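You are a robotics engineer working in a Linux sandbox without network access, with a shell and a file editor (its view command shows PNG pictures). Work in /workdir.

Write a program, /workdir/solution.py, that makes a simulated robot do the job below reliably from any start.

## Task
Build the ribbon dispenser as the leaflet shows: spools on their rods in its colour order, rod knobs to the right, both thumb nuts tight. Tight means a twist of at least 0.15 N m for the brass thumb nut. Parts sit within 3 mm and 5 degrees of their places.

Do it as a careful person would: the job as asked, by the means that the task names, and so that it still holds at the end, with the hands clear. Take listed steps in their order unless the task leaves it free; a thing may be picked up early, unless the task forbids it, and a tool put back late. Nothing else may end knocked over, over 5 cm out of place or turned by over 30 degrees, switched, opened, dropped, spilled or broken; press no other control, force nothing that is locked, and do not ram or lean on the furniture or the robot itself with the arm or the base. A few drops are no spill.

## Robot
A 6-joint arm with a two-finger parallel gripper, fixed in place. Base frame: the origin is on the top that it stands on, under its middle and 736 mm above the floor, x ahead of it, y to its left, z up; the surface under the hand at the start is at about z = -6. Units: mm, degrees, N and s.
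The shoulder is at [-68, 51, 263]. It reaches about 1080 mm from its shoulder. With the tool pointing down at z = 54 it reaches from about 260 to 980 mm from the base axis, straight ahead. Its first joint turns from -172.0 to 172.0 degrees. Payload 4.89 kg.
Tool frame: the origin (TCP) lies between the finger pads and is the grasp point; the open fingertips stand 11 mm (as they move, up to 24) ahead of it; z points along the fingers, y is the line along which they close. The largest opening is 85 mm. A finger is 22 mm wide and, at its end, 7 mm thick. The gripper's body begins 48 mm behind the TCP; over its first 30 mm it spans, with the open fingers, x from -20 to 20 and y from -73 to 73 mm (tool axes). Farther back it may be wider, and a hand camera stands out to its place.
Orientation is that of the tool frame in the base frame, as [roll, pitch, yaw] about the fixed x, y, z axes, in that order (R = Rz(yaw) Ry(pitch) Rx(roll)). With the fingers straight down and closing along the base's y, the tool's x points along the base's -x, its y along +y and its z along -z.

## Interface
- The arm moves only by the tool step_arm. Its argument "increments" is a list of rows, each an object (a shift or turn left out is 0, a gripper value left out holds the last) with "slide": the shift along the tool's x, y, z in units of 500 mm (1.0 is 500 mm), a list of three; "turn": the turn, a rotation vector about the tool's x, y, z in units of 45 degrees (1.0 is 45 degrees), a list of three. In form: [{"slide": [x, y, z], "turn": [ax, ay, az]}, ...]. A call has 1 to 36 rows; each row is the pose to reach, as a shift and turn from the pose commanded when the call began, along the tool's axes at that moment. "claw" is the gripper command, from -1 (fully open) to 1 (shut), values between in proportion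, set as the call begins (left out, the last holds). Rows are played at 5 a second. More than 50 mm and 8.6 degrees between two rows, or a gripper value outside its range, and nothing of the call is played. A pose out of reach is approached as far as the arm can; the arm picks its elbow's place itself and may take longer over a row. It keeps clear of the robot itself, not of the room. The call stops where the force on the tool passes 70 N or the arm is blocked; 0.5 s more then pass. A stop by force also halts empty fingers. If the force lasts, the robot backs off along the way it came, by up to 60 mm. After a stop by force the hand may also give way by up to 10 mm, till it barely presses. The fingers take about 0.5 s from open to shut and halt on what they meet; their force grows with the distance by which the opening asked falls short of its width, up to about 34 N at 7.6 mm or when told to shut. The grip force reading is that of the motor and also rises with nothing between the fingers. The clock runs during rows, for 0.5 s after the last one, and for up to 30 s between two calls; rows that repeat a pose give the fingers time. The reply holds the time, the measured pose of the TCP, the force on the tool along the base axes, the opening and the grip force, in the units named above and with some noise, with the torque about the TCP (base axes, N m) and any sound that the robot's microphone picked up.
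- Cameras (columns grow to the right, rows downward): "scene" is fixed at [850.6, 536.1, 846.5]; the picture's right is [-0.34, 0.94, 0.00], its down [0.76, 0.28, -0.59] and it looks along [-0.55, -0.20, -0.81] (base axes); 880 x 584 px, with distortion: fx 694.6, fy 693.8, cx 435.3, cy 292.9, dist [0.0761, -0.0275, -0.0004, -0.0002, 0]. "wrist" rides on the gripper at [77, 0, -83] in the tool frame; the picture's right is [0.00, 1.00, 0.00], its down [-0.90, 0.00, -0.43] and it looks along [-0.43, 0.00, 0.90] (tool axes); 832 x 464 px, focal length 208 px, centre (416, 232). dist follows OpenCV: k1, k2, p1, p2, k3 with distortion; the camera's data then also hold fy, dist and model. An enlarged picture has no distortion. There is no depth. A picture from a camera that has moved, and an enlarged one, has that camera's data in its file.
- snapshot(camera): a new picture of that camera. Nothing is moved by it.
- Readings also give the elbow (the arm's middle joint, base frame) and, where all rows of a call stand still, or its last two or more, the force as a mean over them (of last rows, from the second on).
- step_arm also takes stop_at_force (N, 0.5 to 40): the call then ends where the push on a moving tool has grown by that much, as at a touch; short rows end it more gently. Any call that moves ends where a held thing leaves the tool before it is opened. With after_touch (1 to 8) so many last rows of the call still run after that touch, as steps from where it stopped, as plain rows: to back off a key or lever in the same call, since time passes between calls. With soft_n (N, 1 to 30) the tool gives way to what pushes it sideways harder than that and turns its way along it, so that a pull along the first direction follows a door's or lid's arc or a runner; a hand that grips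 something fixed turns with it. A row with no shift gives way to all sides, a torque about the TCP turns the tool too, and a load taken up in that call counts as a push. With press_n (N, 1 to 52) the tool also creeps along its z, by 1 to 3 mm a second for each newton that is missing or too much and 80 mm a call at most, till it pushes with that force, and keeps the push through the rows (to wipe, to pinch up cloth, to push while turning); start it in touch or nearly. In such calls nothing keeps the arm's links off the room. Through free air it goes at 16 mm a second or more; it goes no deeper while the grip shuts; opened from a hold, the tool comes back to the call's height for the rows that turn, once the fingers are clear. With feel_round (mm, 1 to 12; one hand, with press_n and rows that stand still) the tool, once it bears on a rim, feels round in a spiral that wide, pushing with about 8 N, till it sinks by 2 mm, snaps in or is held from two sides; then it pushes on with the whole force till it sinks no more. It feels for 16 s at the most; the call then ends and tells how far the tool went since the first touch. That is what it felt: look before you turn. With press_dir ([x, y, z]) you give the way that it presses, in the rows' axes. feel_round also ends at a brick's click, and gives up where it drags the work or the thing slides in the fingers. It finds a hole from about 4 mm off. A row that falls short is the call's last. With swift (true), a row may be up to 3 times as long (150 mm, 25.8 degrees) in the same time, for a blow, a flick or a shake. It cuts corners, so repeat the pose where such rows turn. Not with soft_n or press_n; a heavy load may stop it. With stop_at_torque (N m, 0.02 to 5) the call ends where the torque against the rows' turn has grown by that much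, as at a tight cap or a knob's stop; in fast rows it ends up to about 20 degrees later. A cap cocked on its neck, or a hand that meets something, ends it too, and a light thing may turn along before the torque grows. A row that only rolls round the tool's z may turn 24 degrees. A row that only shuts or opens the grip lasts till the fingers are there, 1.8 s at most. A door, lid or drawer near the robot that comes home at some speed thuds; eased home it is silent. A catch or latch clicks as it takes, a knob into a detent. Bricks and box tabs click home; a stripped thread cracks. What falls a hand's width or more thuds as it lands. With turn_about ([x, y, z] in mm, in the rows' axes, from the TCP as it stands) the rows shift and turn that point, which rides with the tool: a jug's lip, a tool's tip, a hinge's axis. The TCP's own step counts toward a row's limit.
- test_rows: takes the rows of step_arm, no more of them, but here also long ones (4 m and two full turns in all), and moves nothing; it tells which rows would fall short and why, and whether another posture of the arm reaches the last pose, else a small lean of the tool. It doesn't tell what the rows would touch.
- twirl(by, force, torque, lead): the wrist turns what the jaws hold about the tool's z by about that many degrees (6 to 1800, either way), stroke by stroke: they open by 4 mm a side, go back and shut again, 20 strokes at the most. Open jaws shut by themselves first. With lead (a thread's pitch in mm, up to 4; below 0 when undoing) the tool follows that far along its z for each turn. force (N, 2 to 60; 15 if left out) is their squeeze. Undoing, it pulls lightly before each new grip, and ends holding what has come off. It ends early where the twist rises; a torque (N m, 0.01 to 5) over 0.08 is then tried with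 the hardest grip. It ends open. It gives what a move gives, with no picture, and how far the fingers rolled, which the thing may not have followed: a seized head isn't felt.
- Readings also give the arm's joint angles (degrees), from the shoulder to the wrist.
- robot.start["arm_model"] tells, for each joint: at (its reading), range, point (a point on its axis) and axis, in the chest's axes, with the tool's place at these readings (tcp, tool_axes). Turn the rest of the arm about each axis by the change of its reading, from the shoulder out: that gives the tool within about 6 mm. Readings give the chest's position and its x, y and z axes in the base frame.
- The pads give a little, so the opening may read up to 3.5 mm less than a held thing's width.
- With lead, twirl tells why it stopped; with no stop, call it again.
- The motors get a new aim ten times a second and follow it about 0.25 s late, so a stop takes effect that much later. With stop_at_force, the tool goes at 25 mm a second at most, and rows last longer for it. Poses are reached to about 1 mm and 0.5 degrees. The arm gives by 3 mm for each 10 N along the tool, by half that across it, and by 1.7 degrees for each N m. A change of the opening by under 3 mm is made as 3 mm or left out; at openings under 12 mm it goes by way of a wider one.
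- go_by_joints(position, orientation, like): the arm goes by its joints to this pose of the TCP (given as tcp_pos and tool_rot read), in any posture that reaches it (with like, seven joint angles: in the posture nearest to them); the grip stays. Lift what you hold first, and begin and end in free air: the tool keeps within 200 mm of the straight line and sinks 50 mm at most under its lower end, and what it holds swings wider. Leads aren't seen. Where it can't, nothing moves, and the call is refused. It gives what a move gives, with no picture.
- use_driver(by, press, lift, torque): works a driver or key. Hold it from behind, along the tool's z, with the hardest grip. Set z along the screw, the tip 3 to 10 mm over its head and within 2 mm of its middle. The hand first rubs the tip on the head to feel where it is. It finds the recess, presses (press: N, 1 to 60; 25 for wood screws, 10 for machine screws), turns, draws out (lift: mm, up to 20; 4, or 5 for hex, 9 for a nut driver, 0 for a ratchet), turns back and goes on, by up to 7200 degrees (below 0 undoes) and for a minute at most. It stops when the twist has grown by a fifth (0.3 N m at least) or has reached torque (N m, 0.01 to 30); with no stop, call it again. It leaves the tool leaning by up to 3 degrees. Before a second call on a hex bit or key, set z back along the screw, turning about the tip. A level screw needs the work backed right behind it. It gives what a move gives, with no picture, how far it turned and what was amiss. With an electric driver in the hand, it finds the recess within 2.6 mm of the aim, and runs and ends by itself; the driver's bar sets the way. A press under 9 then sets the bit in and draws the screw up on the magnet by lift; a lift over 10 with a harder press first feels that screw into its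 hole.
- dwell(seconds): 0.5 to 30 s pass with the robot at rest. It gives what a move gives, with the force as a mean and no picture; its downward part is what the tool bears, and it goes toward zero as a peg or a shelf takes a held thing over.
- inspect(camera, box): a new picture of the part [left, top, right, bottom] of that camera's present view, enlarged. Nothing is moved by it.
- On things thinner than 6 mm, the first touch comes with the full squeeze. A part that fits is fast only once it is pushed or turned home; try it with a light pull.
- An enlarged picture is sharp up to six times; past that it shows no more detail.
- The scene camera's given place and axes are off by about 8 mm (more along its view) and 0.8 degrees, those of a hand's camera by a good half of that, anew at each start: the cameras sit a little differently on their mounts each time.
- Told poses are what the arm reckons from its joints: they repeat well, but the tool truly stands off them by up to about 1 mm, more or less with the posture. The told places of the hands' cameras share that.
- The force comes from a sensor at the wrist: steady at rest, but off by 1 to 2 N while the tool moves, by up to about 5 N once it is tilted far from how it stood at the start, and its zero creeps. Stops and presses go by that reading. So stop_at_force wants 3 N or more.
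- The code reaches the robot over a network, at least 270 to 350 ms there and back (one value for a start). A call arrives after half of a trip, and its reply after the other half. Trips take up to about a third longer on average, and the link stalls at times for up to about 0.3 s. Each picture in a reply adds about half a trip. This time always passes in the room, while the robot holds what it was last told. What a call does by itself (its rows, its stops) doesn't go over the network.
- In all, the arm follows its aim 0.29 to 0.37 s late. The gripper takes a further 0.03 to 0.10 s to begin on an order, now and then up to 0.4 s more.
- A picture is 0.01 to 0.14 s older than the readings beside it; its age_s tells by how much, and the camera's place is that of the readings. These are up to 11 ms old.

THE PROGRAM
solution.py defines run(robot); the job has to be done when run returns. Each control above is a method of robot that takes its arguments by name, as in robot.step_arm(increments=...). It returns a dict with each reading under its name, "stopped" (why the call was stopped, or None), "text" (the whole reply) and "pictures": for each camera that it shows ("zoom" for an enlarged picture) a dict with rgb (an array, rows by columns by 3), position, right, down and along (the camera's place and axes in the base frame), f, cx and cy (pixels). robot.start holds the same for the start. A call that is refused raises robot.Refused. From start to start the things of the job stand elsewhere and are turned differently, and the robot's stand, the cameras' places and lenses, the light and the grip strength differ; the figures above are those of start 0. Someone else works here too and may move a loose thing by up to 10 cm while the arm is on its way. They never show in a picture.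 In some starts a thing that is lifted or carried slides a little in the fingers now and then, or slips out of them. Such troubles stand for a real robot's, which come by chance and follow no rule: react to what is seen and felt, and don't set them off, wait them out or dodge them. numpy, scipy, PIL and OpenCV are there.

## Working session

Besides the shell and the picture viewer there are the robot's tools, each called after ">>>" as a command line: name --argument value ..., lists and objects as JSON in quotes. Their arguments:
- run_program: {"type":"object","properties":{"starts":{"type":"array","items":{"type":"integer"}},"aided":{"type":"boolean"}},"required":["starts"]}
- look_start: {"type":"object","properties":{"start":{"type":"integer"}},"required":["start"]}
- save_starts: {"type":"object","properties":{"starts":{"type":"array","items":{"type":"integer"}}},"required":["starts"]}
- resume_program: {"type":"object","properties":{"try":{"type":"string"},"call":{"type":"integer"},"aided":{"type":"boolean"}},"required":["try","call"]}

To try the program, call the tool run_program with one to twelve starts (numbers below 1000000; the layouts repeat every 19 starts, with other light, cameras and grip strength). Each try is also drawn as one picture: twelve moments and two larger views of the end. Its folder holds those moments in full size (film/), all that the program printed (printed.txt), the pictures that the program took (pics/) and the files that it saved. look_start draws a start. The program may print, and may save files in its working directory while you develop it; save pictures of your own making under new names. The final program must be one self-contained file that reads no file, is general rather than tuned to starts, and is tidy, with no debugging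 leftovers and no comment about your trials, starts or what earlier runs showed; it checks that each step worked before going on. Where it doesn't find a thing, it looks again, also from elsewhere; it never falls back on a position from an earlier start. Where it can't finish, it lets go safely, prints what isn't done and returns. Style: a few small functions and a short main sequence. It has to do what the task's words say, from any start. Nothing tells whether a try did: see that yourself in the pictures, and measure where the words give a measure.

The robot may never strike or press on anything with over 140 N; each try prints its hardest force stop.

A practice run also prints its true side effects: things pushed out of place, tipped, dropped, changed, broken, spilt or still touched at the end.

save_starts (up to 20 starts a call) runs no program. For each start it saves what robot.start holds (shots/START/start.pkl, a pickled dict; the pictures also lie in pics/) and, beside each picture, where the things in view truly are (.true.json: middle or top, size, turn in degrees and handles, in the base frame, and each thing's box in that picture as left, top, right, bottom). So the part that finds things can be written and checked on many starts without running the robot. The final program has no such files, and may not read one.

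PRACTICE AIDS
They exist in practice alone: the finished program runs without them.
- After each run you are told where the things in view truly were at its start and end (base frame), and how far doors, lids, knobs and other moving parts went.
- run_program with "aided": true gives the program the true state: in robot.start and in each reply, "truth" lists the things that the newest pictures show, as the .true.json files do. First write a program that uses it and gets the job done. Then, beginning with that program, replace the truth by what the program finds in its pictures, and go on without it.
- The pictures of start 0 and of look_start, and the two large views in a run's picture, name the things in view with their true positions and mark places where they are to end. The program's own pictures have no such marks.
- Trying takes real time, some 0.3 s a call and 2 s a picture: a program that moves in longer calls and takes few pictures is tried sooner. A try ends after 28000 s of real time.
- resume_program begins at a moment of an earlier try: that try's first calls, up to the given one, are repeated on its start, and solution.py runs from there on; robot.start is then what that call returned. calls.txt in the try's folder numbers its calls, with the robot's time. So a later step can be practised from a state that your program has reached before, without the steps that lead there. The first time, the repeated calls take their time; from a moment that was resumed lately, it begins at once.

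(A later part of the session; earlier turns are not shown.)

```bash
cd /workdir && sed -n 1,520p solution.py
```

```text
"""Builds the ribbon dispenser as its leaflet shows.

Parts are found by matching their edges in pictures. Poses are 4 x 4 matrices in the robot's base
frame (mm, degrees). The dispenser's own frame lies under the middle of its base, with x to the
right and y to the back.
"""
import itertools
from collections import Counter, namedtuple
from contextlib import suppress
from dataclasses import dataclass

import cv2
import numpy as np
from numpy.linalg import inv, norm
from scipy.optimize import least_squares
from scipy.spatial.transform import Rotation


# ---------------------------------------------------------------- poses

def shift(x=0.0, y=0.0, z=0.0):
    pose = np.eye(4)
    pose[:3, 3] = x, y, z
    return pose


def turn(x=0.0, y=0.0, z=0.0):
    """A turn by the rotation vector (x, y, z)."""
    pose = np.eye(4)
    pose[:3, :3] = Rotation.from_rotvec([x, y, z], degrees=True).as_matrix()
    return pose


def offset(six):
    """The pose, or poses, of three shifts and a rotation vector."""
    six = np.asarray(six, float)
    pose = np.tile(np.eye(4), six.shape[:-1] + (1, 1))
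    pose[..., :3, :3] = Rotation.from_rotvec(six[..., 3:], degrees=True).as_matrix()
    pose[..., :3, 3] = six[..., :3]
    return pose


def between(a, b):
    """The three shifts and the rotation vector that lead from a to b, in a's axes."""
    step = inv(a) @ b
    return np.r_[step[:3, 3], Rotation.from_matrix(step[:3, :3]).as_rotvec(degrees=True)]


def apply(pose, points):
    return np.asarray(points) @ pose[:3, :3].T + pose[:3, 3]


def unit(vectors):
    return vectors / (norm(vectors, axis=-1, keepdims=True) + 1e-9)


def wrap(angle):
    return (angle + 180) % 360 - 180


def bearing(vector):
    return np.degrees(np.arctan2(vector[1], vector[0]))


def apart(a, b):
    """The level distance between two poses."""
    return norm(a[:2, 3] - b[:2, 3])


# ---------------------------------------------------------------- shapes
# A shape is a table of points on edges: place, direction, the normals of the two faces that meet
# there and, for the outline of a round shaft, its signed radius.

def edge(a, b, face=(0, 0, 1), other=(0, 0, 1), radius=0.0):
    a, b = np.array(a, float), np.array(b, float)
    count = max(1, round(norm(b - a) / 4))
    return np.array([np.r_[a + (b - a) * (i + 0.5) / count, unit(b - a), face, other, radius]
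                     for i in range(count)])


def outline(corners, z, up=1, sides=False):
    """A closed line, counter-clockwise, on a face that looks up or down."""
    rows = []
    for a, b in zip(corners, np.roll(corners, -1, 0)):
        other = unit(np.array([b[1] - a[1], a[0] - b[0], 0])) if sides else (0, 0, up)
        rows.append(edge((*a, z), (*b, z), (0, 0, up), other))
    return np.vstack(rows)


def prism(corners, low, high):
    return np.vstack([outline(corners, high, 1, True), outline(corners, low, -1, True)])


def circle(radius, x=0.0, y=0.0):
    angles = np.linspace(0, 2 * np.pi, 8 + 4 * int(radius / 3), endpoint=False)
    return np.c_[np.cos(angles), np.sin(angles)] * radius / np.cos(angles[1] / 2) + (x, y)


def rectangle(length, width, x=0.0, y=0.0):
    return np.array([(-1, -1), (1, -1), (1, 1), (-1, 1)]) * (length / 2, width / 2) + (x, y)


def moved(shape, pose):
    turned = (shape[:, 3:12].reshape(-1, 3) @ pose[:3, :3].T).reshape(-1, 9)
    return np.c_[apply(pose, shape[:, :3]), turned, shape[:, 12]]


def block(xs, ys, zs):
    return np.array(list(itertools.product(xs, ys, zs)), float)


def distances(points, pose, half):
    """How far points lie outside a solid: a box, or a cylinder where two of its half sizes are equal."""
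    local = abs(apply(inv(pose), points))
    pair = [axis for axis in range(3) if half.count(half[axis]) == 2]
    if pair:
        local[..., pair] = norm(local[..., pair], axis=-1, keepdims=True)
    return (local - half).max(-1)


def body_points(half):
    """Points all through a solid."""
    points = block(*(np.linspace(-size, size, 2 * int(size / 8) + 3) for size in half))
    return points[distances(points, np.eye(4), half) < 2]


def base_shape():
    slots = [outline(rectangle(9.3, 81.7, x, 17), 21.2) for x in (-40.5, 40.5)]
    collars = [outline(circle(7, x, -70), 30) for x in (-50, 50)]
    return np.vstack([outline(rectangle(149.7, 180), 21.2), *slots, *collars])


def panel_shape():
    half = [(58, 14), (58, 49), (48, 59), (38.5, 59), (35.5, 56), (35.5, 40), (24.5, 40), (24.5, 56), (21.5, 59)]
    profile = np.array(half + [(-x, z) for x, z in half[::-1]]) - (0, 29.5)
    ridges = [edge((x, -4, z), (x, 4, z)) for x, z in profile if z > 15]
    faces = moved(prism(profile, -4, 4), turn(x=90))
    return np.vstack([faces[(faces[:, 2] > 0) | (abs(faces[:, 0]) > 40)], *ridges * 3])


def spool_shape(ribbon_weight=1):
    """The ribbon's borders can be weighted: they alone tell apart spools that touch."""
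    rings = [outline(circle(r), 11.5 * up, up) for r in (23.7, 11, 6.3) for up in (1, -1)]
    borders = [outline(circle(26), z, 0, True) for z in (-9.4, 9.4)]
    return np.vstack([prism(circle(26), -11, 11), *rings, *borders * ribbon_weight])


def rod_shape(bare_length=98):
    both = (0, 0, 1), (0, 0, -1)
    shaft = [edge((-42, 0, 0), (bare_length - 42, 0, 0), *both, radius) for radius in (5, -5)]
    knob = [edge((-64, 0, 0), (-48, 0, 0), *both, radius) for radius in (8.3, -8.3)]
    ends = np.vstack([prism(circle(8.1), -66.4, -45.9), *[outline(circle(2.3), 67, 1, True)] * 3])
    return np.vstack([*shaft, *knob * 3, moved(ends, turn(y=90))])


def bar_shape():
    edges = prism(rectangle(127.2, 19.3), -4.5, 4.5)
    holes = [outline(circle(4, x), 4.5 * up, up) for x in (-50, 50) for up in (1, -1)]
    return np.vstack([edges, *[edges[abs(edges[:, 4]) > 0.5], *holes] * 2])


def nut_shape():
    """A head, and under it a collar that the head hides from above. The knurls show only when seen squarely."""
    holes = [outline(circle(3.05), 7.5 * up, 0.3 * up) for up in (1, -1)]
    knurls = [edge((x, y, -2.5), (x, y, 7), *[(x / 90, y / 90, 0)] * 2) for x, y in circle(12.4)]
    collar = outline(circle(7.25), -7.5, -1, True)
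    collar[:, 9:12] = unit(collar[:, 9:12] - (0, 0, 1.3))
    return np.vstack([prism(circle(12.5), -3.4, 7.5), collar, *(knurls + holes) * 2])


# ---------------------------------------------------------------- the hand

def pointing(heading, lean=0.0):
    """Fingers down, camera towards heading; a positive lean tips the hand away from the camera's side."""
    return turn(z=heading) @ turn(x=180) @ turn(y=lean)


def fingertip(opening):
    """How far the fingertips stand ahead of the TCP."""
    return np.sqrt(57.15 ** 2 - (opening / 2 - 6) ** 2) - 33


def finger_solids(opening):
    """The corners of the pads, fingers and links, in the tool frame."""
    half, tip = opening / 2, fingertip(opening)
    pad = block((-11, 11), (half - 0.8, half + 7.5), (tip - 38, tip))
    finger = block((-8, 8), (half, half + 14), (tip - 48, tip - 9))
    links = np.vstack([block((-19.5, 19.5), (half, half + 31), (tip - 56, tip - 38)),
                       block((-19.5, 19.5), (6, 45 + half * 0.65), (-85,))])
    return [solid * (1, side, 1) for solid in (pad, finger, links) for side in (1, -1)]


def hand_points(opening):
    """Points all over the fingers, the hand's body, its camera and the wrist, in the tool frame."""
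    rest = [block((-38, 38), (-38, 38), (-78, -125)), block((-55, -33), (-18, 18), (-85, -122)),
            block((64, 98), (-12, 12), (-85, -118)), block((-50, 50), (-50, 50), (-125, -200, -290))]
    return np.vstack([np.linspace(a, b, 5) for solid in finger_solids(opening) + rest
                      for a, b in itertools.combinations(solid, 2)])


# ---------------------------------------------------------------- the kit
# Colour tests take hue, saturation and brightness at a kind's spots, for one pose or many.

RIBBONS = {"red": (358, 0.64), "yellow": (49, 0.65), "teal": (186, 0.61),
           "blue": (225, 0.62), "purple": (263, 0.46), "pink": (330, 0.32)}


def in_picture(hue, saturation, brightness):
    return brightness.min(-1) > 0


def ribbon_gaps(hue, saturation):
    """How unlike each of the ribbons these colours are."""
    return np.array([np.median(np.hypot(wrap(hue - tone), 80 * (saturation - depth)), -1)
                     for tone, depth in RIBBONS.values()])


def ribbon(hue, saturation, brightness):
    return ribbon_gaps(hue, saturation).min(0) < 20


def green(hue, saturation, brightness):
    return ((abs(hue - 153) < 40) & (saturation > 0.12) & (saturation < 0.5)).mean(-1) > 0.8


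def brass(hue, saturation, brightness):
    glare = brightness > 180
    return ((hue > 33) & (hue < 70) & (saturation > 0.28) | glare).mean(-1) > 0.6


def steel(hue, saturation, brightness):
    return (saturation < np.where(hue < 180, 0.2, 0.42)).mean(-1) > 0.7


def steel_with_knob(hue, saturation, brightness):
    knob, shaft = brightness[..., :6], brightness[..., 12:]
    dark = np.sort(knob)[..., 4] < np.minimum(0.48 * brightness.max(-1), 0.6 * shaft.max(-1))
    return dark & in_picture(hue, saturation, brightness) & steel(hue, saturation, brightness)


# A way of lying: its pose over the board, and how far a first guess at it may be off, in the part's axes.
Rest = namedtuple("Rest", "pose play", defaults=[(4, 2.5, 0, 0, 0, 2)])
# A way of holding: the tool's pose, the width held, the opening on the way there and the pose in which
# it puts the part down. A grip with which the part cannot be fitted names the one to take then.
Grip = namedtuple("Grip", "tool width opening put_down then", defaults=[None])
Part = namedtuple("Part", "name kind pose play", defaults=[(1.5, 1.5, 1.5, 1, 1, 1)])


@dataclass(eq=False)
class Kind:
    """What is known of one kind of part, in a frame at its middle."""
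    name: str
    shape: np.ndarray
    half: tuple                 # half its size
    spots: np.ndarray           # where its colours are read
    looks: object               # the test of those colours
    twins: list                 # the turns that leave it as it is
    rests: list                 # how it is laid out
    tilts: tuple = ()           # at which to look for it once it has fallen
    grips: tuple = ()
    support: float = 0.55       # the share of its edges that a picture has to show
    rack: tuple = ()            # the blocks on which it is laid out: their x and half size
    squeeze: float = 85.0       # how far past its width the fingers may shut; shut fully, they can fling a round part
    echoes: tuple = (0,)        # the shifts along its x by which its edges nearly repeat


def upright(width, depth):
    """A grip from above, with the fingertips this far under the part's middle."""
    return shift(z=fingertip(width) - depth) @ pointing(0)


def slanted(width, depth):
    """A grip that lets the hand give the part a quarter turn, with the pads' corners this far under its middle."""
    return shift(z=-depth) @ pointing(0, 45) @ shift(11, 0, -fingertip(width))


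def symmetries(step, flips=(0, 180)):
    return [turn(z=angle) @ turn(x=flip) for angle in range(0, 360, step) for flip in flips]


def tilts(axis, *angles):
    return [turn(**{axis: angle}) for angle in angles]


def slid(grip, *places):
    """A grip, shifted to other places along the part, for when its own is in the way."""
    return [grip._replace(tool=shift(x) @ grip.tool, then=grip.then or grip) for x in places]


def panel_grips():
    top = Grip(shift(z=29.5) @ pointing(0), 8, 30, shift(z=29.5))
    corner = top._replace(tool=shift(-22, 0, 18) @ pointing(0, 45))
    raising = Grip(turn(x=-90) @ slanted(59, 2.3), 59, 76, shift(z=58) @ turn(y=90) @ turn(x=90), then=corner)
    flat = Grip(turn(x=-90) @ upright(59, 2.3), 59, 72, shift(z=4) @ turn(x=90), then=raising)
    mirrored = raising._replace(tool=turn(x=180) @ raising.tool)
    askew = [Grip(turn(x=-tilt) @ upright(57, rise), 57, 67, shift(z=rise + 3) @ turn(x=tilt), then=raising)
             for tilt, rise in ((76, 8), (104, 8), (62, 15), (118, 15))]
    return top, corner, raising, mirrored, flat, *askew, *slid(top, -48), *slid(corner, -34), *slid(flat, -30, 30)


def spool_grips():
    rim = Grip(turn(y=-90) @ upright(52, 6), 52, 72, shift(z=26) @ turn(y=90))
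    raising = Grip(slanted(52, 8), 52, 68, rim.put_down, then=rim)
    flat = Grip(upright(52, 4), 52, 62, shift(z=11), then=raising)
    faces = Grip(turn(y=-90) @ turn(z=90) @ upright(22, 0), 22, 34, rim.put_down, then=rim)
    return rim, raising, faces, flat


def rod_grips():
    deep = Grip(shift(-56) @ pointing(0, 20) @ shift(-3, 0, 8 - fingertip(17)), 17, 32, shift(z=7) @ turn(y=1.8))
    shallow = deep._replace(tool=deep.tool @ shift(2, 0, -5), opening=28)
    shaft = Grip(upright(10, 4), 10, 24, deep.put_down, then=shallow)
    steep = deep._replace(tool=shift(-54) @ upright(17, 3), opening=28)
    return deep, shallow, steep, shaft, *slid(shaft, -28, 35)


def bar_grips():
    flat = Grip(upright(20, 3), 20, 34, shift(z=4.5))
    tipping = Grip(turn(x=-90) @ upright(9, -1), 9, 24, shift(z=10.5) @ turn(x=50), then=flat)
    return flat, *slid(flat, -28, -55), tipping, *slid(tipping, -35, 35)


def nut_grips():
    top = Grip(upright(26, 1.5), 26, 42, shift(z=7.5))
    tipping = Grip(turn(y=90) @ shift(-8.5) @ slanted(26, 11), 26, 40, top.put_down, then=top)
    raising = Grip(turn(y=180) @ shift(-3) @ slanted(26, 6), 26, 40, shift(z=13) @ turn(y=-90), then=tipping)
    rim = raising._replace(tool=turn(y=90) @ upright(26, 6))
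    faces = Grip(turn(y=90) @ turn(z=90) @ upright(15, 4), 15, 27, raising.put_down, then=tipping)
    return top, tipping, raising, rim, faces


BASE = Kind("base", base_shape(), (75, 90, 22), np.zeros((1, 3)), in_picture, [np.eye(4)],
            [Rest(shift(z=z)) for z in (-9, 0, 9)])
PANEL = Kind("panel", panel_shape(), (58, 4, 29.5), block((-45, -15, 0, 15, 45), (0,), (20,)), green,
             symmetries(180, (0,)), [Rest(shift(z=31.5))], tilts("x", 0, 30, 55, 75, 90, 110, 130),
             panel_grips(), support=0.42, rack=[(0, (55, 22, 16))], echoes=(0, -10, 10))
SPOOL = Kind("spool", spool_shape(), (26, 26, 11), np.pad(circle(3) * 5, ((0, 0), (0, 1))), ribbon, symmetries(10),
             [Rest(shift(z=11), (2.5, 2.5, 2, 6, 6, 0)), Rest(shift(z=26) @ turn(y=90), (0, 6, 2.5, 5, 0, 0))],
             tilts("x", 0, 25, 50, 70, 90), spool_grips(), squeeze=5.0)
ROD = Kind("rod", rod_shape(), (67, 8.5, 8.5),
           np.vstack([block((-62, -56, -50), (-4, 4), (2,)), block((-75, -60, -45), (-16, 16), (0,)),
                      block(range(-35, 60, 12), (0,), (2,))]), steel_with_knob,
           tilts("x", 0, -25, 25), [Rest(shift(z=17))], tilts("y", 0, 12, -12, -25), rod_grips(),
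           rack=[(x, (4, 22, 17)) for x in (-31, 39)])
BAR = Kind("bar", bar_shape(), (64, 10, 4.5), block((-36, -12, 12, 36), (-4, 4), (0,)), steel, symmetries(180),
           [Rest(shift(z=16.5))], tilts("x", 0, 35, 65, 90), bar_grips(),
           support=0.6, rack=[(x, (4, 22, 12)) for x in (-35, 35)])
NUT = Kind("nut", nut_shape(), (13, 13, 7.5), block((-5, 5), (-5, 5), (-1, 5)), brass, symmetries(10, (0,)),
           [Rest(shift(z=7.5))], tilts("x", 0, 40, 90, 140, 180), nut_grips())
KINDS = {kind.name: kind for kind in (PANEL, SPOOL, ROD, BAR, NUT)}
# How some parts look once they are fitted, and the share of these edges that a picture has to show.
FITTED = {SPOOL: (spool_shape(ribbon_weight=3), 0.6), ROD: (rod_shape(bare_length=12), 0.4)}


def fallen_rests(kind):
    """How a part may lie once it has fallen: on the board, or on top of something."""
    points = body_points(kind.half)
    return [Rest(shift(z=floor - apply(tilt, points)[:, 2].min()) @ tilt, (4, 4, 4, 7, 7, 7))
            for tilt in kind.tilts for floor in (0, 14, 28, 48)]


def squared(kind, pose):
    """A round part's pose, turned about its axis till its y is level; an axis all but upright or level is made so."""
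    if kind is ROD:
        return pose @ turn(x=-np.degrees(np.arctan2(pose[2, 1], pose[2, 2])))
    if kind not in (SPOOL, NUT):
        return pose
    tilt = np.degrees(np.arctan2(norm(pose[:2, 2]), pose[2, 2]))
    square = 90 * round(tilt / 90)
    level_y = turn(z=bearing(pose[:, 2])) @ turn(y=square if abs(tilt - square) < 5 else tilt)
    return shift(*pose[:3, 3]) @ level_y


# ---------------------------------------------------------------- seeing

def blur(image, sigma):
    return cv2.GaussianBlur(image, (0, 0), sigma)


def sample(image, pixels):
    """The image's values at an array of (column, row) places."""
    count = pixels.size // 2
    places = np.resize(np.float32(pixels), (count // 512 + 1, 512, 2))
    values = cv2.remap(image, places, None, cv2.INTER_LINEAR)
    return values.reshape(-1, *image.shape[2:])[:count].reshape(pixels.shape[:-1] + image.shape[2:])


def edge_field(rgb):
    """Per pixel, the cosine and sine of twice the angle of a sharp edge's normal, else zeros."""
    image = blur(np.float32(rgb), 0.8)
    gx, gy = (cv2.Scharr(image, cv2.CV_32F, *order, scale=1 / 32) for order in ((1, 0), (0, 1)))
    field = np.dstack([(gx * gx - gy * gy).sum(2), (2 * gx * gy).sum(2)])
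    power, near = norm(field, axis=2), np.ones((5, 5), np.uint8)
    grain = (1.2 + 0.012 * image.mean(2)) ** 2
    return field / (cv2.dilate(power, near) + 4 * cv2.erode(power, near) + grain)[..., None]


def white_of(rgb):
    """The tint of most of a picture."""
    pixels = np.float32(rgb[::8, ::8].reshape(-1, 3))
    pixels = np.vstack([pixels[(pixels.max(1) < 250) & (pixels.min(1) > 60)], np.ones(3)])
    return np.median(pixels / pixels.mean(1, keepdims=True), 0)


def doubled(normal):
    return np.stack([normal[..., 0] ** 2 - normal[..., 1] ** 2, 2 * normal[..., 0] * normal[..., 1]], -1)


def across(direction):
    return unit(np.stack([-direction[..., 1], direction[..., 0]], -1))


class View:
    """A picture with its camera."""

    def __init__(self, picture, mount=np.eye(4)):
        self.rgb, self.focal, self.white = picture["rgb"], picture["f"], white_of(picture["rgb"])
        self.centre = np.array([picture["cx"], picture["cy"]]) - 0.5
        self.told = shift(*picture["position"])
        axes = np.column_stack([picture["right"], picture["down"], picture["along"]])
        self.told[:3, :3] = Rotation.from_matrix(axes).as_matrix()
        self.pose = self.told @ mount
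        self.field = edge_field(self.rgb)
        self.clear = np.pad(np.ones(np.subtract(self.rgb.shape[:2], 8), np.uint8), 4)
        self.screens, self.layers = [], {}

    def project(self, points):
        local = (points - self.pose[:3, 3]) @ self.pose[:3, :3]
        return self.centre + self.focal * local[..., :2] / np.maximum(local[..., 2:], 1)

    def scale(self, points):
        """Pixels per millimetre at these points."""
        return self.focal / np.maximum((points - self.pose[:3, 3]) @ self.pose[:3, 2], 1)

    def shows(self, points):
        return sample(self.clear, self.project(points)) > 0

    def colours(self, points):
        """Hue, saturation and brightness at these points."""
        rgb = np.float32(sample(self.rgb, self.project(points)) / self.white)
        return np.moveaxis(cv2.cvtColor(rgb.reshape(1, -1, 3), cv2.COLOR_RGB2HSV).reshape(rgb.shape), -1, 0)

    def hide(self, solids):
        for corners in solids:
            hull = cv2.convexHull(np.int32(self.project(corners)))
            cv2.fillConvexPoly(self.clear, hull, 0)
        self.field *= self.clear[..., None]

    def layer(self, middle, reach):
        """The edge field, in cells of 2 mm, of the picture laid onto the level plane through a point."""
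        if (*middle, reach) not in self.layers:
            line = np.arange(-reach, reach + 1.0)
            pixels = self.project(np.dstack([*np.meshgrid(line, line), np.zeros((len(line),) * 2)]) + middle)
            field = edge_field(sample(self.rgb, pixels)) * sample(self.clear, pixels)[..., None]
            self.layers[(*middle, reach)] = cv2.split(blur(field, 1.5)[::2, ::2])
        return self.layers[(*middle, reach)]

    def facing(self, shape, pose):
        """The rows of a shape that show from here, with the outlines of shafts put in place."""
        rays = unit(apply(inv(pose), self.pose[:3, 3]) - shape[:, :3])
        shape = shape.copy()
        shape[:, :3] += shape[:, 12:] * unit(np.cross(shape[:, 3:6], rays))
        front = np.maximum((shape[:, 6:9] * rays).sum(1), (shape[:, 9:12] * rays).sum(1)) > 0.1
        front &= self.shows(apply(pose, shape[:, :3]))
        lines = apply(pose, shape[:, None, :3] + np.arange(2, 130, 4)[:, None] * rays[:, None])
        for screen, half in self.screens:
            if apart(screen, pose) > 15:
                front &= distances(lines, screen, half).min(1) > 0
        return shape[front]

    def draw(self, shape, poses):
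        """The pixels of a shape's points in one or many poses, and the edges' normals there."""
        axes = np.swapaxes(poses[..., :3, :3], -1, -2)
        points = shape[:, :3] @ axes + poses[..., None, :3, 3]
        pixels = self.project(points)
        return pixels, across(self.project(points + 0.1 * shape[:, 3:6] @ axes) - pixels)

    def match(self, shape, pose, reach):
        """For each row, the pixel of a like edge within reach (mm), its normal, and whether there is one."""
        pixels, normals = self.draw(shape, pose)
        span = np.maximum(reach * self.scale(apply(pose, shape[:, :3])), 1.2)[:, None]

        def likeness(steps):
            places = pixels[:, None] + steps[..., None] * normals[:, None]
            return (sample(self.field, places) * doubled(normals)[:, None]).sum(2)

        line = np.linspace(-1, 1, 41)
        best = (likeness(span * line) * (1 - 0.5 * line ** 2)).argmax(1)
        steps = span * line[best, None] + 2 * line
        weights = likeness(steps)
        found = weights[:, 20] > 0.3
        weights = np.maximum(weights - 0.6 * weights[:, 20:21], 1e-6)
        step = (steps * weights).sum(1) / weights.sum(1)
        return pixels + step[:, None] * normals, normals, found & (abs(step) < span[:, 0])


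def sweep(view, kind, rest, ground, reach, count):
    """The likeliest poses of a thing that rests in a certain way within reach of a point on the board."""
    shape = moved(kind.shape, rest.pose)
    shape = shape[(abs(shape[:, 5]) < 0.7) & (unit(shape[:, 6:12].reshape(-1, 2, 3))[..., 2].max(1) > 0.4)]
    shape[:, :2] += shape[:, 12:] * across(shape[:, 3:5])
    shape = shape[np.linspace(0, len(shape) - 1, min(len(shape), 70)).astype(int)]
    margin, cells = int(norm(kind.half) / 2) + 2, reach + 1
    layers = [view.layer(ground + (0, 0, z), reach + 2 * margin) for z in 3 * np.round(shape[:, 2] / 3)]
    line = np.arange(-reach, reach + 1.0, 2)
    places = np.dstack([*np.meshgrid(line, line), np.zeros((cells, cells))]) + ground
    period = next(angle for angle in (10, 180, 360)
                  if any(np.allclose(turn(z=angle) @ rest.pose, rest.pose @ twin) for twin in kind.twins))
    best, best_turn = np.zeros((cells, cells), np.float32), np.zeros((cells, cells))
    for angle in range(0, period, 4 if max(kind.half) > 30 else 10):
        turned, score = moved(shape, turn(z=angle)), np.zeros_like(best)
        corners = np.round(turned[:, :2] / 2).astype(int) + margin
        for (column, row), layer, weights in zip(corners, layers, doubled(across(turned[:, 3:5]))):
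            for field, weight in zip(layer, weights / len(shape)):
                cv2.scaleAdd(field[row:row + cells, column:column + cells], weight, score, score)
        better = score > np.maximum(best, 0.035)
        if better.any():
            spots = places[better][:, None] + apply(turn(z=angle) @ rest.pose, kind.spots)
            better[better] = kind.looks(*view.colours(spots))
        best[better], best_turn[better] = score[better], angle
```

```bash
cd /workdir && sed -n 520,1010p solution.py
```

```text
        best[better], best_turn[better] = score[better], angle
    peaks = (best == cv2.dilate(best, np.ones((9, 9)))) & (best > 0)
    order = np.argsort(-best[peaks])[:count]
    return [shift(*place) @ turn(z=angle) @ rest.pose
            for place, angle in zip(places[peaks][order], best_turn[peaks][order])]


def settle(views, shape, pose, spread):
    """The step from a pose that best covers edges, by random search; spread is in the axes of the pose."""
    def cover(view, rows, poses, softness):
        pixels, normals = view.draw(rows, poses)
        return (sample(blur(view.field, softness * view.scale(pose[:3, 3])), pixels) * doubled(normals)).sum((1, 2))

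    shown = [(view, rows) for view in views if len(rows := view.facing(shape, pose)) >= 8]
    if not shown:
        return np.zeros(6)
    random = np.random.default_rng(0)
    steps = random.normal(size=(1500, 6)) * spread
    for softness in (1.5, 1.0, 0.7, 0.5, 0.3):
        score = sum(cover(view, rows, pose @ offset(steps), softness) for view, rows in shown)
        best = steps[np.argsort(-score)[:20]]
        jitter = 0.6 * best.std(0) + 0.02 * np.array(spread)
        steps = np.vstack([best, best[random.integers(0, 10, 400)] + random.normal(size=(400, 6)) * jitter])
    return best[0]


def refine(views, shape, pose, spread, reaches, first_step=(0,) * 6, mount_spread=(0,) * 6):
    """Least-squares fit of a pose, and of the camera's mount if that is given a spread, to edges."""
    spreads = np.r_[spread, mount_spread]
    free, cameras = spreads > 0, [view.pose for view in views]

    def assume(values):
        steps = np.zeros(12)
        steps[free] = values * spreads[free]
        for view, camera in zip(views, cameras):
            view.pose = camera @ offset(steps[6:])
        return pose @ offset(steps[:6])

    def misses(values, matches, reach):
        placed = assume(values)
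        gaps = [((view.project(apply(placed, points)) - pixels) * normals).sum(1) / view.scale(apply(placed, points))
                for view, points, pixels, normals in matches]
        gaps = np.concatenate(gaps) * 4 / reach
        return np.r_[0.4 * np.sign(gaps) * np.sqrt(np.log1p(gaps ** 2)), values]

    values = np.r_[first_step, np.zeros(6)][free] / spreads[free]
    for reach in reaches:
        placed, matches = assume(values), []
        for view in views:
            rows = view.facing(shape, placed)
            if len(rows):
                pixels, normals, found = view.match(rows, placed, reach)
                matches.append((view, rows[found, :3], pixels[found], normals[found]))
        if matches:
            values = least_squares(misses, values, args=(matches, reach), max_nfev=20).x
    return assume(values)


def support(view, shape, pose):
    """The share of a shape's edges that the picture shows where they should be."""
    rows = view.facing(shape, pose)
    return view.match(rows, pose, 0.7)[2].sum() / max(len(rows), 0.16 * len(shape)) if len(rows) else 0.0


def fit(view, shape, pose, spread, reaches=(1.5, 0.8)):
    """The support for, and the pose of, a shape that is expected near a pose."""
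    pose = refine([view], shape, pose, spread, reaches, settle([view], shape, pose, spread))
    return support(view, shape, pose), pose


def trace(view, shape, seen, pose):
    """The edges of a shape that a picture shows at one pose, shifted so as to lie exactly on it at another."""
    rows = view.facing(shape, seen)
    pixels, _, found = view.match(rows, seen, 0.8)
    points = apply(pose, rows[:, :3])
    points += (pixels - view.project(points)) / view.scale(points)[:, None] @ view.pose[:3, :2].T
    return np.c_[apply(inv(pose), points), rows[:, 3:12], np.zeros(len(rows))][found]


def name_of(view, kind, pose):
    """What the thing at a pose is called, if its colours suit its kind."""
    colours = view.colours(apply(pose, kind.spots))
    if not kind.looks(*colours):
        return None
    return list(RIBBONS)[ribbon_gaps(*colours[:2]).argmin()] if kind is SPOOL else kind.name


def best_first(entries):
    return sorted(entries, key=lambda entry: -entry[0])


def find_parts(view, ground, reach):
    """All parts that lie as they are laid out, within reach of a point on the board."""
    fits = [(*fit(view, kind.shape, pose, rest.play), kind, rest) for kind in KINDS.values() for rest in kind.rests
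            for pose in sweep(view, kind, rest, ground, reach, 6)]
    found = []
    for share, pose, kind, rest in best_first(fits):
        name = name_of(view, kind, pose)
        if name and share > kind.support and all(apart(pose, other.pose) > 22 for other in found):
            found.append(Part(name, kind, squared(kind, pose), rest.play))
    return found


def way_round(views, pose):
    """A nut's pose or its reverse: the head looks alike in both, so the collar's edges have to decide."""
    def evidence(guess):
        return sum((support(view, NUT.shape, guess) - 0.4) * len(view.facing(NUT.shape, guess)) for view in views)

    reverse = refine(views, NUT.shape, pose @ shift(z=3.5) @ turn(x=180), (1,) * 6, (1.2, 0.8))
    return max(pose, squared(NUT, reverse), key=evidence)


def find_fallen(views, name, last, ground, others):
    """The poses, best first, that several views suggest for a part last seen at a pose; others are those like it."""
    def is_it(pose):
        rays = [unit(place[:3, 3] - views[0].pose[:3, 3]) for place in (pose, *others)]
        distinct = all(norm(ray - rays[0]) > 0.05 for ray in rays[1:])
        return distinct and any(name_of(view, kind, pose) == name for view in views)

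    def match_all(pose, reaches, first_step=(0,) * 6):
        pose = refine(views, kind.shape, pose, (8,) * 6, reaches, first_step)
        return np.mean([support(view, kind.shape, pose) for view in views]), squared(kind, pose)

    kind = KINDS.get(name, SPOOL)
    fits = [match_all(last, (1.5, 0.8), settle(views, kind.shape, last, (3,) * 6))]
    for view in views[0], views[-1]:
        guesses = [fit(view, kind.shape, pose, rest.play) for rest in fallen_rests(kind)
                   for pose in list(filter(is_it, sweep(view, kind, rest, ground, 120, 40)))[:2]]
        for _, pose in best_first(guesses)[:5]:
            ray = unit(pose[:3, 3] - view.pose[:3, 3])
            fits += [match_all(shift(*depth * ray) @ pose, (3, 2, 1.2, 0.8)) for depth in range(-16, 17, 8)]
    for _ in range(2):
        fits = [entry for entry in best_first(fits) if is_it(entry[1])]
        fits += [match_all(pose, (1.2, 0.8), settle(views, kind.shape, pose, (4,) * 6)) for _, pose in fits[:6]]
    return (Part(name, kind, way_round(views, pose) if kind is NUT else pose)
            for share, pose in best_first(fits) if share > 0.55 and is_it(pose))


def find_base(view, ground, reach, spread=(5, 5, 6, 0, 0, 2), ruled_out=()):
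    """The support for, and the pose of, the dispenser's base within reach of a point on the board."""
    fits = [fit(view, BASE.shape, pose, spread, (3, 1.5))
            for rest in BASE.rests for pose in sweep(view, BASE, rest, ground, reach, 3 + 2 * len(ruled_out))
            if all(apart(pose, place) > 150 for place in ruled_out)]
    return best_first(fits + [(0, shift(*ground))])[0]


# ---------------------------------------------------------------- the arm

FIRST_AXIS, WRIST_OFFSET, HAND_LENGTH = np.array([60.0, 0.0]), 134.0, 256.0


class Trouble(Exception):
    """A step has not worked."""


def homeward(pose):
    """The heading at which the last joint stands in the middle of its range, at a pose's place."""
    spoke = pose[:2, 3] - FIRST_AXIS
    return bearing(spoke) + 180 - np.degrees(np.arcsin(WRIST_OFFSET / max(norm(spoke), WRIST_OFFSET)))


def heading_and_tilt(pose):
    """A tool pose's heading, counted from where the last joint is centred, and its tilt as a rotation vector."""
    axis = np.cross((0, 0, -1), pose[:3, 2])
    tilt = unit(axis) * np.degrees(np.arctan2(norm(axis), -pose[2, 2]))
    home = homeward(pose)
    return np.r_[home + wrap(bearing((turn(*-tilt) @ pose)[:, 0]) - home), tilt]


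def uncramped(pose):
    """A tool pose, shifted outward if the wrist is so near that the arm would meet the robot's body."""
    wrist = apply(pose, (0, 0, -HAND_LENGTH))
    spoke, least = wrist[:2] - FIRST_AXIS, 285 + 0.45 * max(275 - wrist[2], 0)
    return shift(*unit(spoke) * max(least - norm(spoke), 0)) @ pose


def line_of_poses(start, goal, step):
    a, b = (np.r_[pose[:3, 3], heading_and_tilt(pose)] for pose in (start, goal))
    count = int(max(norm(b[:3] - a[:3]) / step, (abs(b[3] - a[3]) + norm(b[4:] - a[4:])) / 8.4)) + 1
    poses = [start]
    for p in np.linspace(a, b, count + 1)[1:]:
        way = between(poses[-1], uncramped(shift(*p[:3]) @ turn(*p[4:]) @ pointing(p[3])))
        poses += list(poses[-1] @ offset(np.linspace(0 * way, way, int(norm(way[:3]) / step) + 2)[1:]))
    return poses[1:]


def path_through(poses, step):
    path = [poses[0]]
    for goal in poses[1:]:
        path += line_of_poses(path[-1], uncramped(goal), step)
    return path[1:]


def rows_of(steps):
    return [{"slide": (step[:3] / 500).tolist(), "turn": (step[3:] / 45).tolist()} for step in steps]


class Arm:
    """Moves to poses given in the base frame and takes pictures with the hand's camera."""

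    def __init__(self, robot):
        self.robot, self.reply = robot, robot.start
        self.start = self.aim = self.pose
        self.lens = View(robot.start["pictures"]["wrist"])
        self.camera, self.mount = inv(self.pose) @ self.lens.told, np.eye(4)

    @property
    def pose(self):
        pose = shift(*self.reply["tcp_pos"])
        pose[:3, :3] = Rotation.from_euler("xyz", self.reply["tool_rot"], degrees=True).as_matrix()
        return pose

    @property
    def opening(self):
        return self.reply["opening"]

    def can_reach(self, *goals):
        poses, steps = path_through((self.aim, *goals), 45), [np.zeros(6)]
        for pose in poses[::-(len(poses) // 36 + 1)][::-1]:
            step = between(self.aim, pose)
            if norm(step[3:] - steps[-1][3:]) > 180:
                step[3:] -= 360 * unit(step[3:])
            steps.append(step)
        try:
            return "every row is in reach" in self.robot.test_rows(increments=rows_of(steps[1:]))["text"]
        except self.robot.Refused:
            return False

    def play(self, steps, opening=None, **options):
        """Plays shifts and turns from the present aim; tells whether something stopped them."""
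        if opening is not None:
            options["claw"] = 1 - 2 * opening / 85
        try:
            self.reply = self.robot.step_arm(increments=rows_of(steps), **options)
        except self.robot.Refused as refusal:
            raise Trouble("a move was refused") from refusal
        short = "out of reach" in self.reply["text"]
        self.aim = self.pose if short or self.reply["stopped"] else self.aim @ offset(steps[-1])
        if short:
            raise Trouble("a pose is out of reach")
        return bool(self.reply["stopped"])

    def go(self, *goals, step=45.0, **options):
        """Goes through goals on straight lines and comes to rest; tells whether something stopped it."""
        poses = path_through((self.aim, *goals), step)
        poses += poses[-1:] * 2
        while poses:
            steps = [between(self.aim, pose) for pose in poses[:36]]
            steps = list(itertools.takewhile(lambda six: norm(six[3:]) < 170, steps))
            if self.play(steps, **options):
                return True
            poses = poses[len(steps):]
        error = between(self.aim, self.pose)
        self.aim = self.aim @ offset(error if norm(error[:3]) > 1.5 else error / 2)
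        return False

    def move(self, *goals, **options):
        """Goes through goals that should be free."""
        if self.go(*goals, **options):
            raise Trouble(f"a move was stopped ({self.reply['stopped']})")

    def move_exactly(self, goal, **options):
        """Goes to a goal gently, and once more while the joints have come to rest beside it."""
        for _ in range(4):
            self.move(goal, step=5, stop_at_force=5, **options)
            if norm(between(goal, self.pose)[:3]) < 0.7:
                return

    def nudge(self, direction, distance):
        """Goes a short way, and makes up for what the joints fall short of it or overrun it."""
        start = self.pose[:3, 3]
        for _ in range(5):
            rest = distance - (self.pose[:3, 3] - start) @ direction
            if abs(rest) < 0.3 or self.go(shift(*rest * direction) @ self.aim, step=3, stop_at_force=4):
                return

    def grip(self, opening):
        self.play(np.zeros((2, 6)), opening)

    def look(self, middle, half):
        """An enlarged picture of a space of this half size round a pose."""
        self.lens.pose = self.pose @ self.camera @ self.mount
        corners = self.lens.project(apply(middle, unit(block(*[(-1, 0, 1)] * 3)) * half))
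        size = np.array(self.lens.rgb.shape[1::-1])
        low = np.clip(corners.min(0), 0, size - 80)
        high = np.clip(corners.max(0), low + 80, size)
        reply = self.robot.inspect(camera="wrist", box=[int(value) for value in (*low, *high)])
        view = View(reply["pictures"]["zoom"], self.mount)
        view.hide(apply(self.pose, solid) for solid in finger_solids(self.opening))
        return view


# ---------------------------------------------------------------- the bench

TRAVEL_HEIGHT, LOOKOUT_HEIGHT = 150.0, 380.0
LOOKOUTS = (-190, -30), (0, -100), (190, -30), (290, -110), (290, 40), (0, 40), (-260, 20), (-230, -150)
BASE_VIEWS = ((0, 0, 0, -90), (0, 0, 35, -90), (130, 0, 0, -90), (0, -130, 0, 0),
              (0, 0, 0, 0), (0, 0, 35, 90), (130, 0, 0, 90))                # x, y, lean, swing
PAIRS = "panel", "rod", "nut"
STUDS = shift(-50, -70), shift(50, -70)
LEAFLET = shift(0, 330), (260, 150, 270)


def gaze(target, distance, lean, swing=0.0):
    """A tool pose from which the camera has a target in view."""
    return shift(*target[:3, 3]) @ pointing(homeward(target) + swing, lean) @ shift(0.6 * lean - 35, 0, 83 - distance)


class Bench:
    """What the robot knows of the work: where the dispenser and the parts are, and what the hand holds."""

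    def __init__(self, robot):
        self.arm = Arm(robot)
        self.board = self.base = None       # the dispenser's frame, as first seen and now
        self.loose, self.racks = [], []
        self.built = []                     # parts with their poses in the dispenser's frame
        self.held = None
        self.lost = {}                      # by name, where a part was last if it fell or was missed
        self.upset = set()                  # the names of parts that may no longer lie as they were laid out
        self.failed_grips = []              # tool poses that were chosen but have not given a hold
        self.overview = None

    def on_board(self, pose):
        return shift(*pose[:2, 3], self.board[2, 3]) @ turn(z=bearing(pose[:, 0]))

    def over_base(self, points):
        return (abs(apply(inv(self.base), points)[..., :2]) < BASE.half[:2]).all(-1).any()

    def solids(self):
        """The poses and half sizes of the built parts, then of the loose ones."""
        built = [(self.base @ part.pose, part.kind.half) for part in self.built]
        return built + [(part.pose, part.kind.half) for part in self.loose]

    def clearance(self, points, own=None):
        """How near points come to anything but the board and the part at own."""
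        solids = [solid for solid in self.solids() if own is None or apart(solid[0], own) > 8] + self.racks
        solids += [(self.base, BASE.half), (self.board @ LEAFLET[0], LEAFLET[1])]
        solids += [(self.base @ stud, (5, 5, 50)) for stud in STUDS]
        return min(distances(points, *solid).min() for solid in solids)

    def could_lie(self, part):
        """Tells whether a part would neither float nor be sunk into something."""
        points = apply(part.pose, body_points(part.kind.half))
        room, height = self.clearance(points, part.pose), points[:, 2].min() - self.board[2, 3]
        return height > -10 and room > (-20 if part.kind is PANEL else -12) and min(room, height) < 7

    def look(self, middle, half):
        view = self.arm.look(middle, half)
        view.screens = self.solids()
        if self.held:
            view.screens.append((self.arm.pose @ self.held.pose, self.held.part.kind.half))
        return view

    def travel(self, goal, **options):
        """Goes up, across and down to a goal."""
        height = max(self.board[2, 3] + TRAVEL_HEIGHT, min(self.arm.aim[2, 3], goal[2, 3]))
        first, last = (shift(z=max(height - pose[2, 3], 0)) @ pose for pose in (self.arm.aim, goal))
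        self.arm.move(first, first, last, last, goal, **options)

    def views_of(self, ground, reach, *ways):
        """Yields views of the board from those of these distances, leans and swings that are free and in reach."""
        for goal in (gaze(ground, *way) for way in ways):
            if self.clearance(apply(goal, hand_points(85))) > -20 and self.arm.can_reach(shift(z=40) @ goal, goal):
                self.travel(goal, opening=85)
                yield self.arm.look(ground, (reach, reach, 0))

    def sight_base(self):
        """Looks for the base with the scene camera, and makes sure of it with the hand's, from above the leaflet."""
        def fly_to(pose):
            goal = shift(z=LOOKOUT_HEIGHT - pose[2, 3]) @ pose
            if arm.can_reach(goal):
                arm.move(goal)

        arm, tried = self.arm, []
        height, width = arm.robot.start["pictures"]["scene"]["rgb"].shape[:2]
        arm.move(shift(z=LOOKOUT_HEIGHT - arm.aim[2, 3]) @ arm.aim, opening=85)
        for swing in (0, 25, -25):
            fly_to(turn(z=swing) @ arm.start)
            view = View(arm.robot.inspect(camera="scene", box=[0, 0, width, height])["pictures"]["zoom"])
            guess = shift(*find_base(view, np.array([400.0, 0, 0]), 600, ruled_out=tried)[1][:2, 3])
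            fly_to(gaze(guess, 83, 0, -90))
            share, pose = find_base(arm.look(guess, (300, 300, 0)), guess[:3, 3], 220)
            if share > 0.72:
                self.board = self.base = pose
                return fly_to(gaze(pose, 83, 0, -90))
            tried.append(guess)
        raise Trouble("the base is not in sight")

    def calibrate(self):
        """Finds the base and the true mount of the hand's camera from several views of the base."""
        middle, views, poses = self.base @ shift(z=22), [], []
        for x, y, lean, swing in BASE_VIEWS:
            self.arm.move(gaze(middle @ shift(x, y), 200, lean, swing))
            views.append(self.arm.look(middle, (130, 130, 0)))
            share, pose = find_base(views[-1], self.base[:3, 3], 120, (5, 5, 8, 1, 1, 2))
            if share < 0.6:
                raise Trouble("the base is not where it was seen")
            poses.append(pose)
        terms = np.vstack([np.c_[np.eye(3), -view.pose[:3, :3]] for view in views])
        places = np.linalg.lstsq(terms, np.concatenate([pose[:3, 3] for pose in poses]), rcond=None)[0]
        for view in views:
            view.pose = view.pose @ shift(*places[3:])
        pose = refine(views, BASE.shape, shift(*places[:3]) @ turn(z=bearing(poses[-1][:, 0])),
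                      (5, 5, 5, 0, 0, 2), (4, 2, 1, 0.7), mount_spread=(5, 5, 5, 1, 1, 1))
        if np.mean([support(view, BASE.shape, pose) for view in views]) < 0.7:
            raise Trouble("the views of the base do not agree")
        self.board = self.base = pose
        self.arm.mount = inv(views[0].told) @ views[0].pose

    def look_at_base(self):
        """Measures the base afresh, as it is loose."""
        view = self.look(self.base @ shift(z=22), (115, 135, 0))
        for play in (1.5, 6):
            share, pose = fit(view, BASE.shape, self.on_board(self.base), (play, play, 0.2, 0, 0, play / 2))
            if share > 0.6 and apart(pose, self.base) < 2 * play:
                self.base = pose
                return
        self.travel(gaze(self.base, 330, 0))
        view = self.look(self.base, (230, 230, 0))
        view.screens, others = [], view.screens[len(self.built):]
        pose = find_base(view, self.on_board(self.base)[:3, 3], 130, (3, 3, 3, 0, 0, 2))[1]
        view.screens = [(pose @ part.pose, part.kind.half) for part in self.built] + others
        if support(view, BASE.shape, pose) > 0.7:
            self.base = self.on_board(pose)
        raise Trouble("the base is not where it was")

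    def survey(self, spot):
        """Looks down on a spot; notes and returns the loose parts round it."""
        ground = self.on_board(spot)
        view = next(self.views_of(ground, 185, (340, 15), (300, 0), (280, 30), (260, -15), (300, 30, -90)), None)
        if not view:
            return []
        seen = [part for part in find_parts(view, ground[:3, 3], 180) if not self.over_base(part.pose[:3, 3])]

        def outdated(old):
            gone = apart(old.pose, ground) < 150 and view.shows(apply(old.pose, old.kind.shape[:, :3])).all()
            return gone or any(apart(old.pose, new.pose) < 22 or old.name == new.name in RIBBONS for new in seen)

        self.loose, self.overview = seen + [part for part in self.loose if not outdated(part)], view
        return seen

    def examine(self, name, spot, others, reach):
        """Looks from several sides for a part that may lie in any way near a spot; notes and returns it."""
        ground = self.on_board(spot)
        ways = (250, 5), (250, 30), (230, 35, -90), (240, -15), (230, 35, 90), (230, 30, -45)
        views = list(itertools.islice(self.views_of(ground, reach, *ways), 3))
        if len(views) < 2:
            return None
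        for view in views:
            view.screens = self.solids()[:len(self.built)]
        part = next(filter(self.could_lie, find_fallen(views, name, spot, ground[:3, 3], others)), None)
        if part:
            self.loose = [old for old in self.loose if old.name != name or apart(old.pose, part.pose) > 22]
            self.lost[name] = part.pose
        return part

    def locate(self, name):
        """Looks for a part where it was last seen, then all over the board."""
        known = sorted((part.pose for part in self.loose if part.name == name), key=lambda pose: apart(pose, self.base))
        others = [self.base @ part.pose for part in self.built if part.name == name]
        spots = known + [self.board @ shift(*place) for place in LOOKOUTS]
        if name in self.lost:
            spots, others = [self.lost[name]] + spots, (others + known)[:1] if name in PAIRS else []
            self.upset.add(name)
        for spot in [] if name in self.upset else spots:
            found = [part for part in self.survey(spot) if part.name == name]
            if found:
                return min(found, key=lambda part: apart(part.pose, spot))
        for spot in spots:
            hints = [part.pose for part in self.survey(spot)
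                     if part.name == name and all(apart(part.pose, other) > 15 for other in others)]
            for place, reach in itertools.product(hints + [spot], (65, 130) if name == "nut" else (130,)):
                part = self.examine(name, place, others, reach)
                if part:
                    return part
        raise Trouble("the part is not to be found")


# ---------------------------------------------------------------- handling

# The part as it lay, the grip on it, its pose in the tool frame and its edges as the camera sees them.
Hold = namedtuple("Hold", "part grip pose edges")


def is_handy(tool):
    """Tells whether the arm's joints have some play left at a tool pose."""
    return abs(heading_and_tilt(tool)[0] - homeward(tool)) < 160 and apart(uncramped(shift(z=-12) @ tool), tool) == 0


def best_reachable(arm, choices):
    """Of (merit, tool pose, choice) entries, the best choice that the arm reaches."""
```

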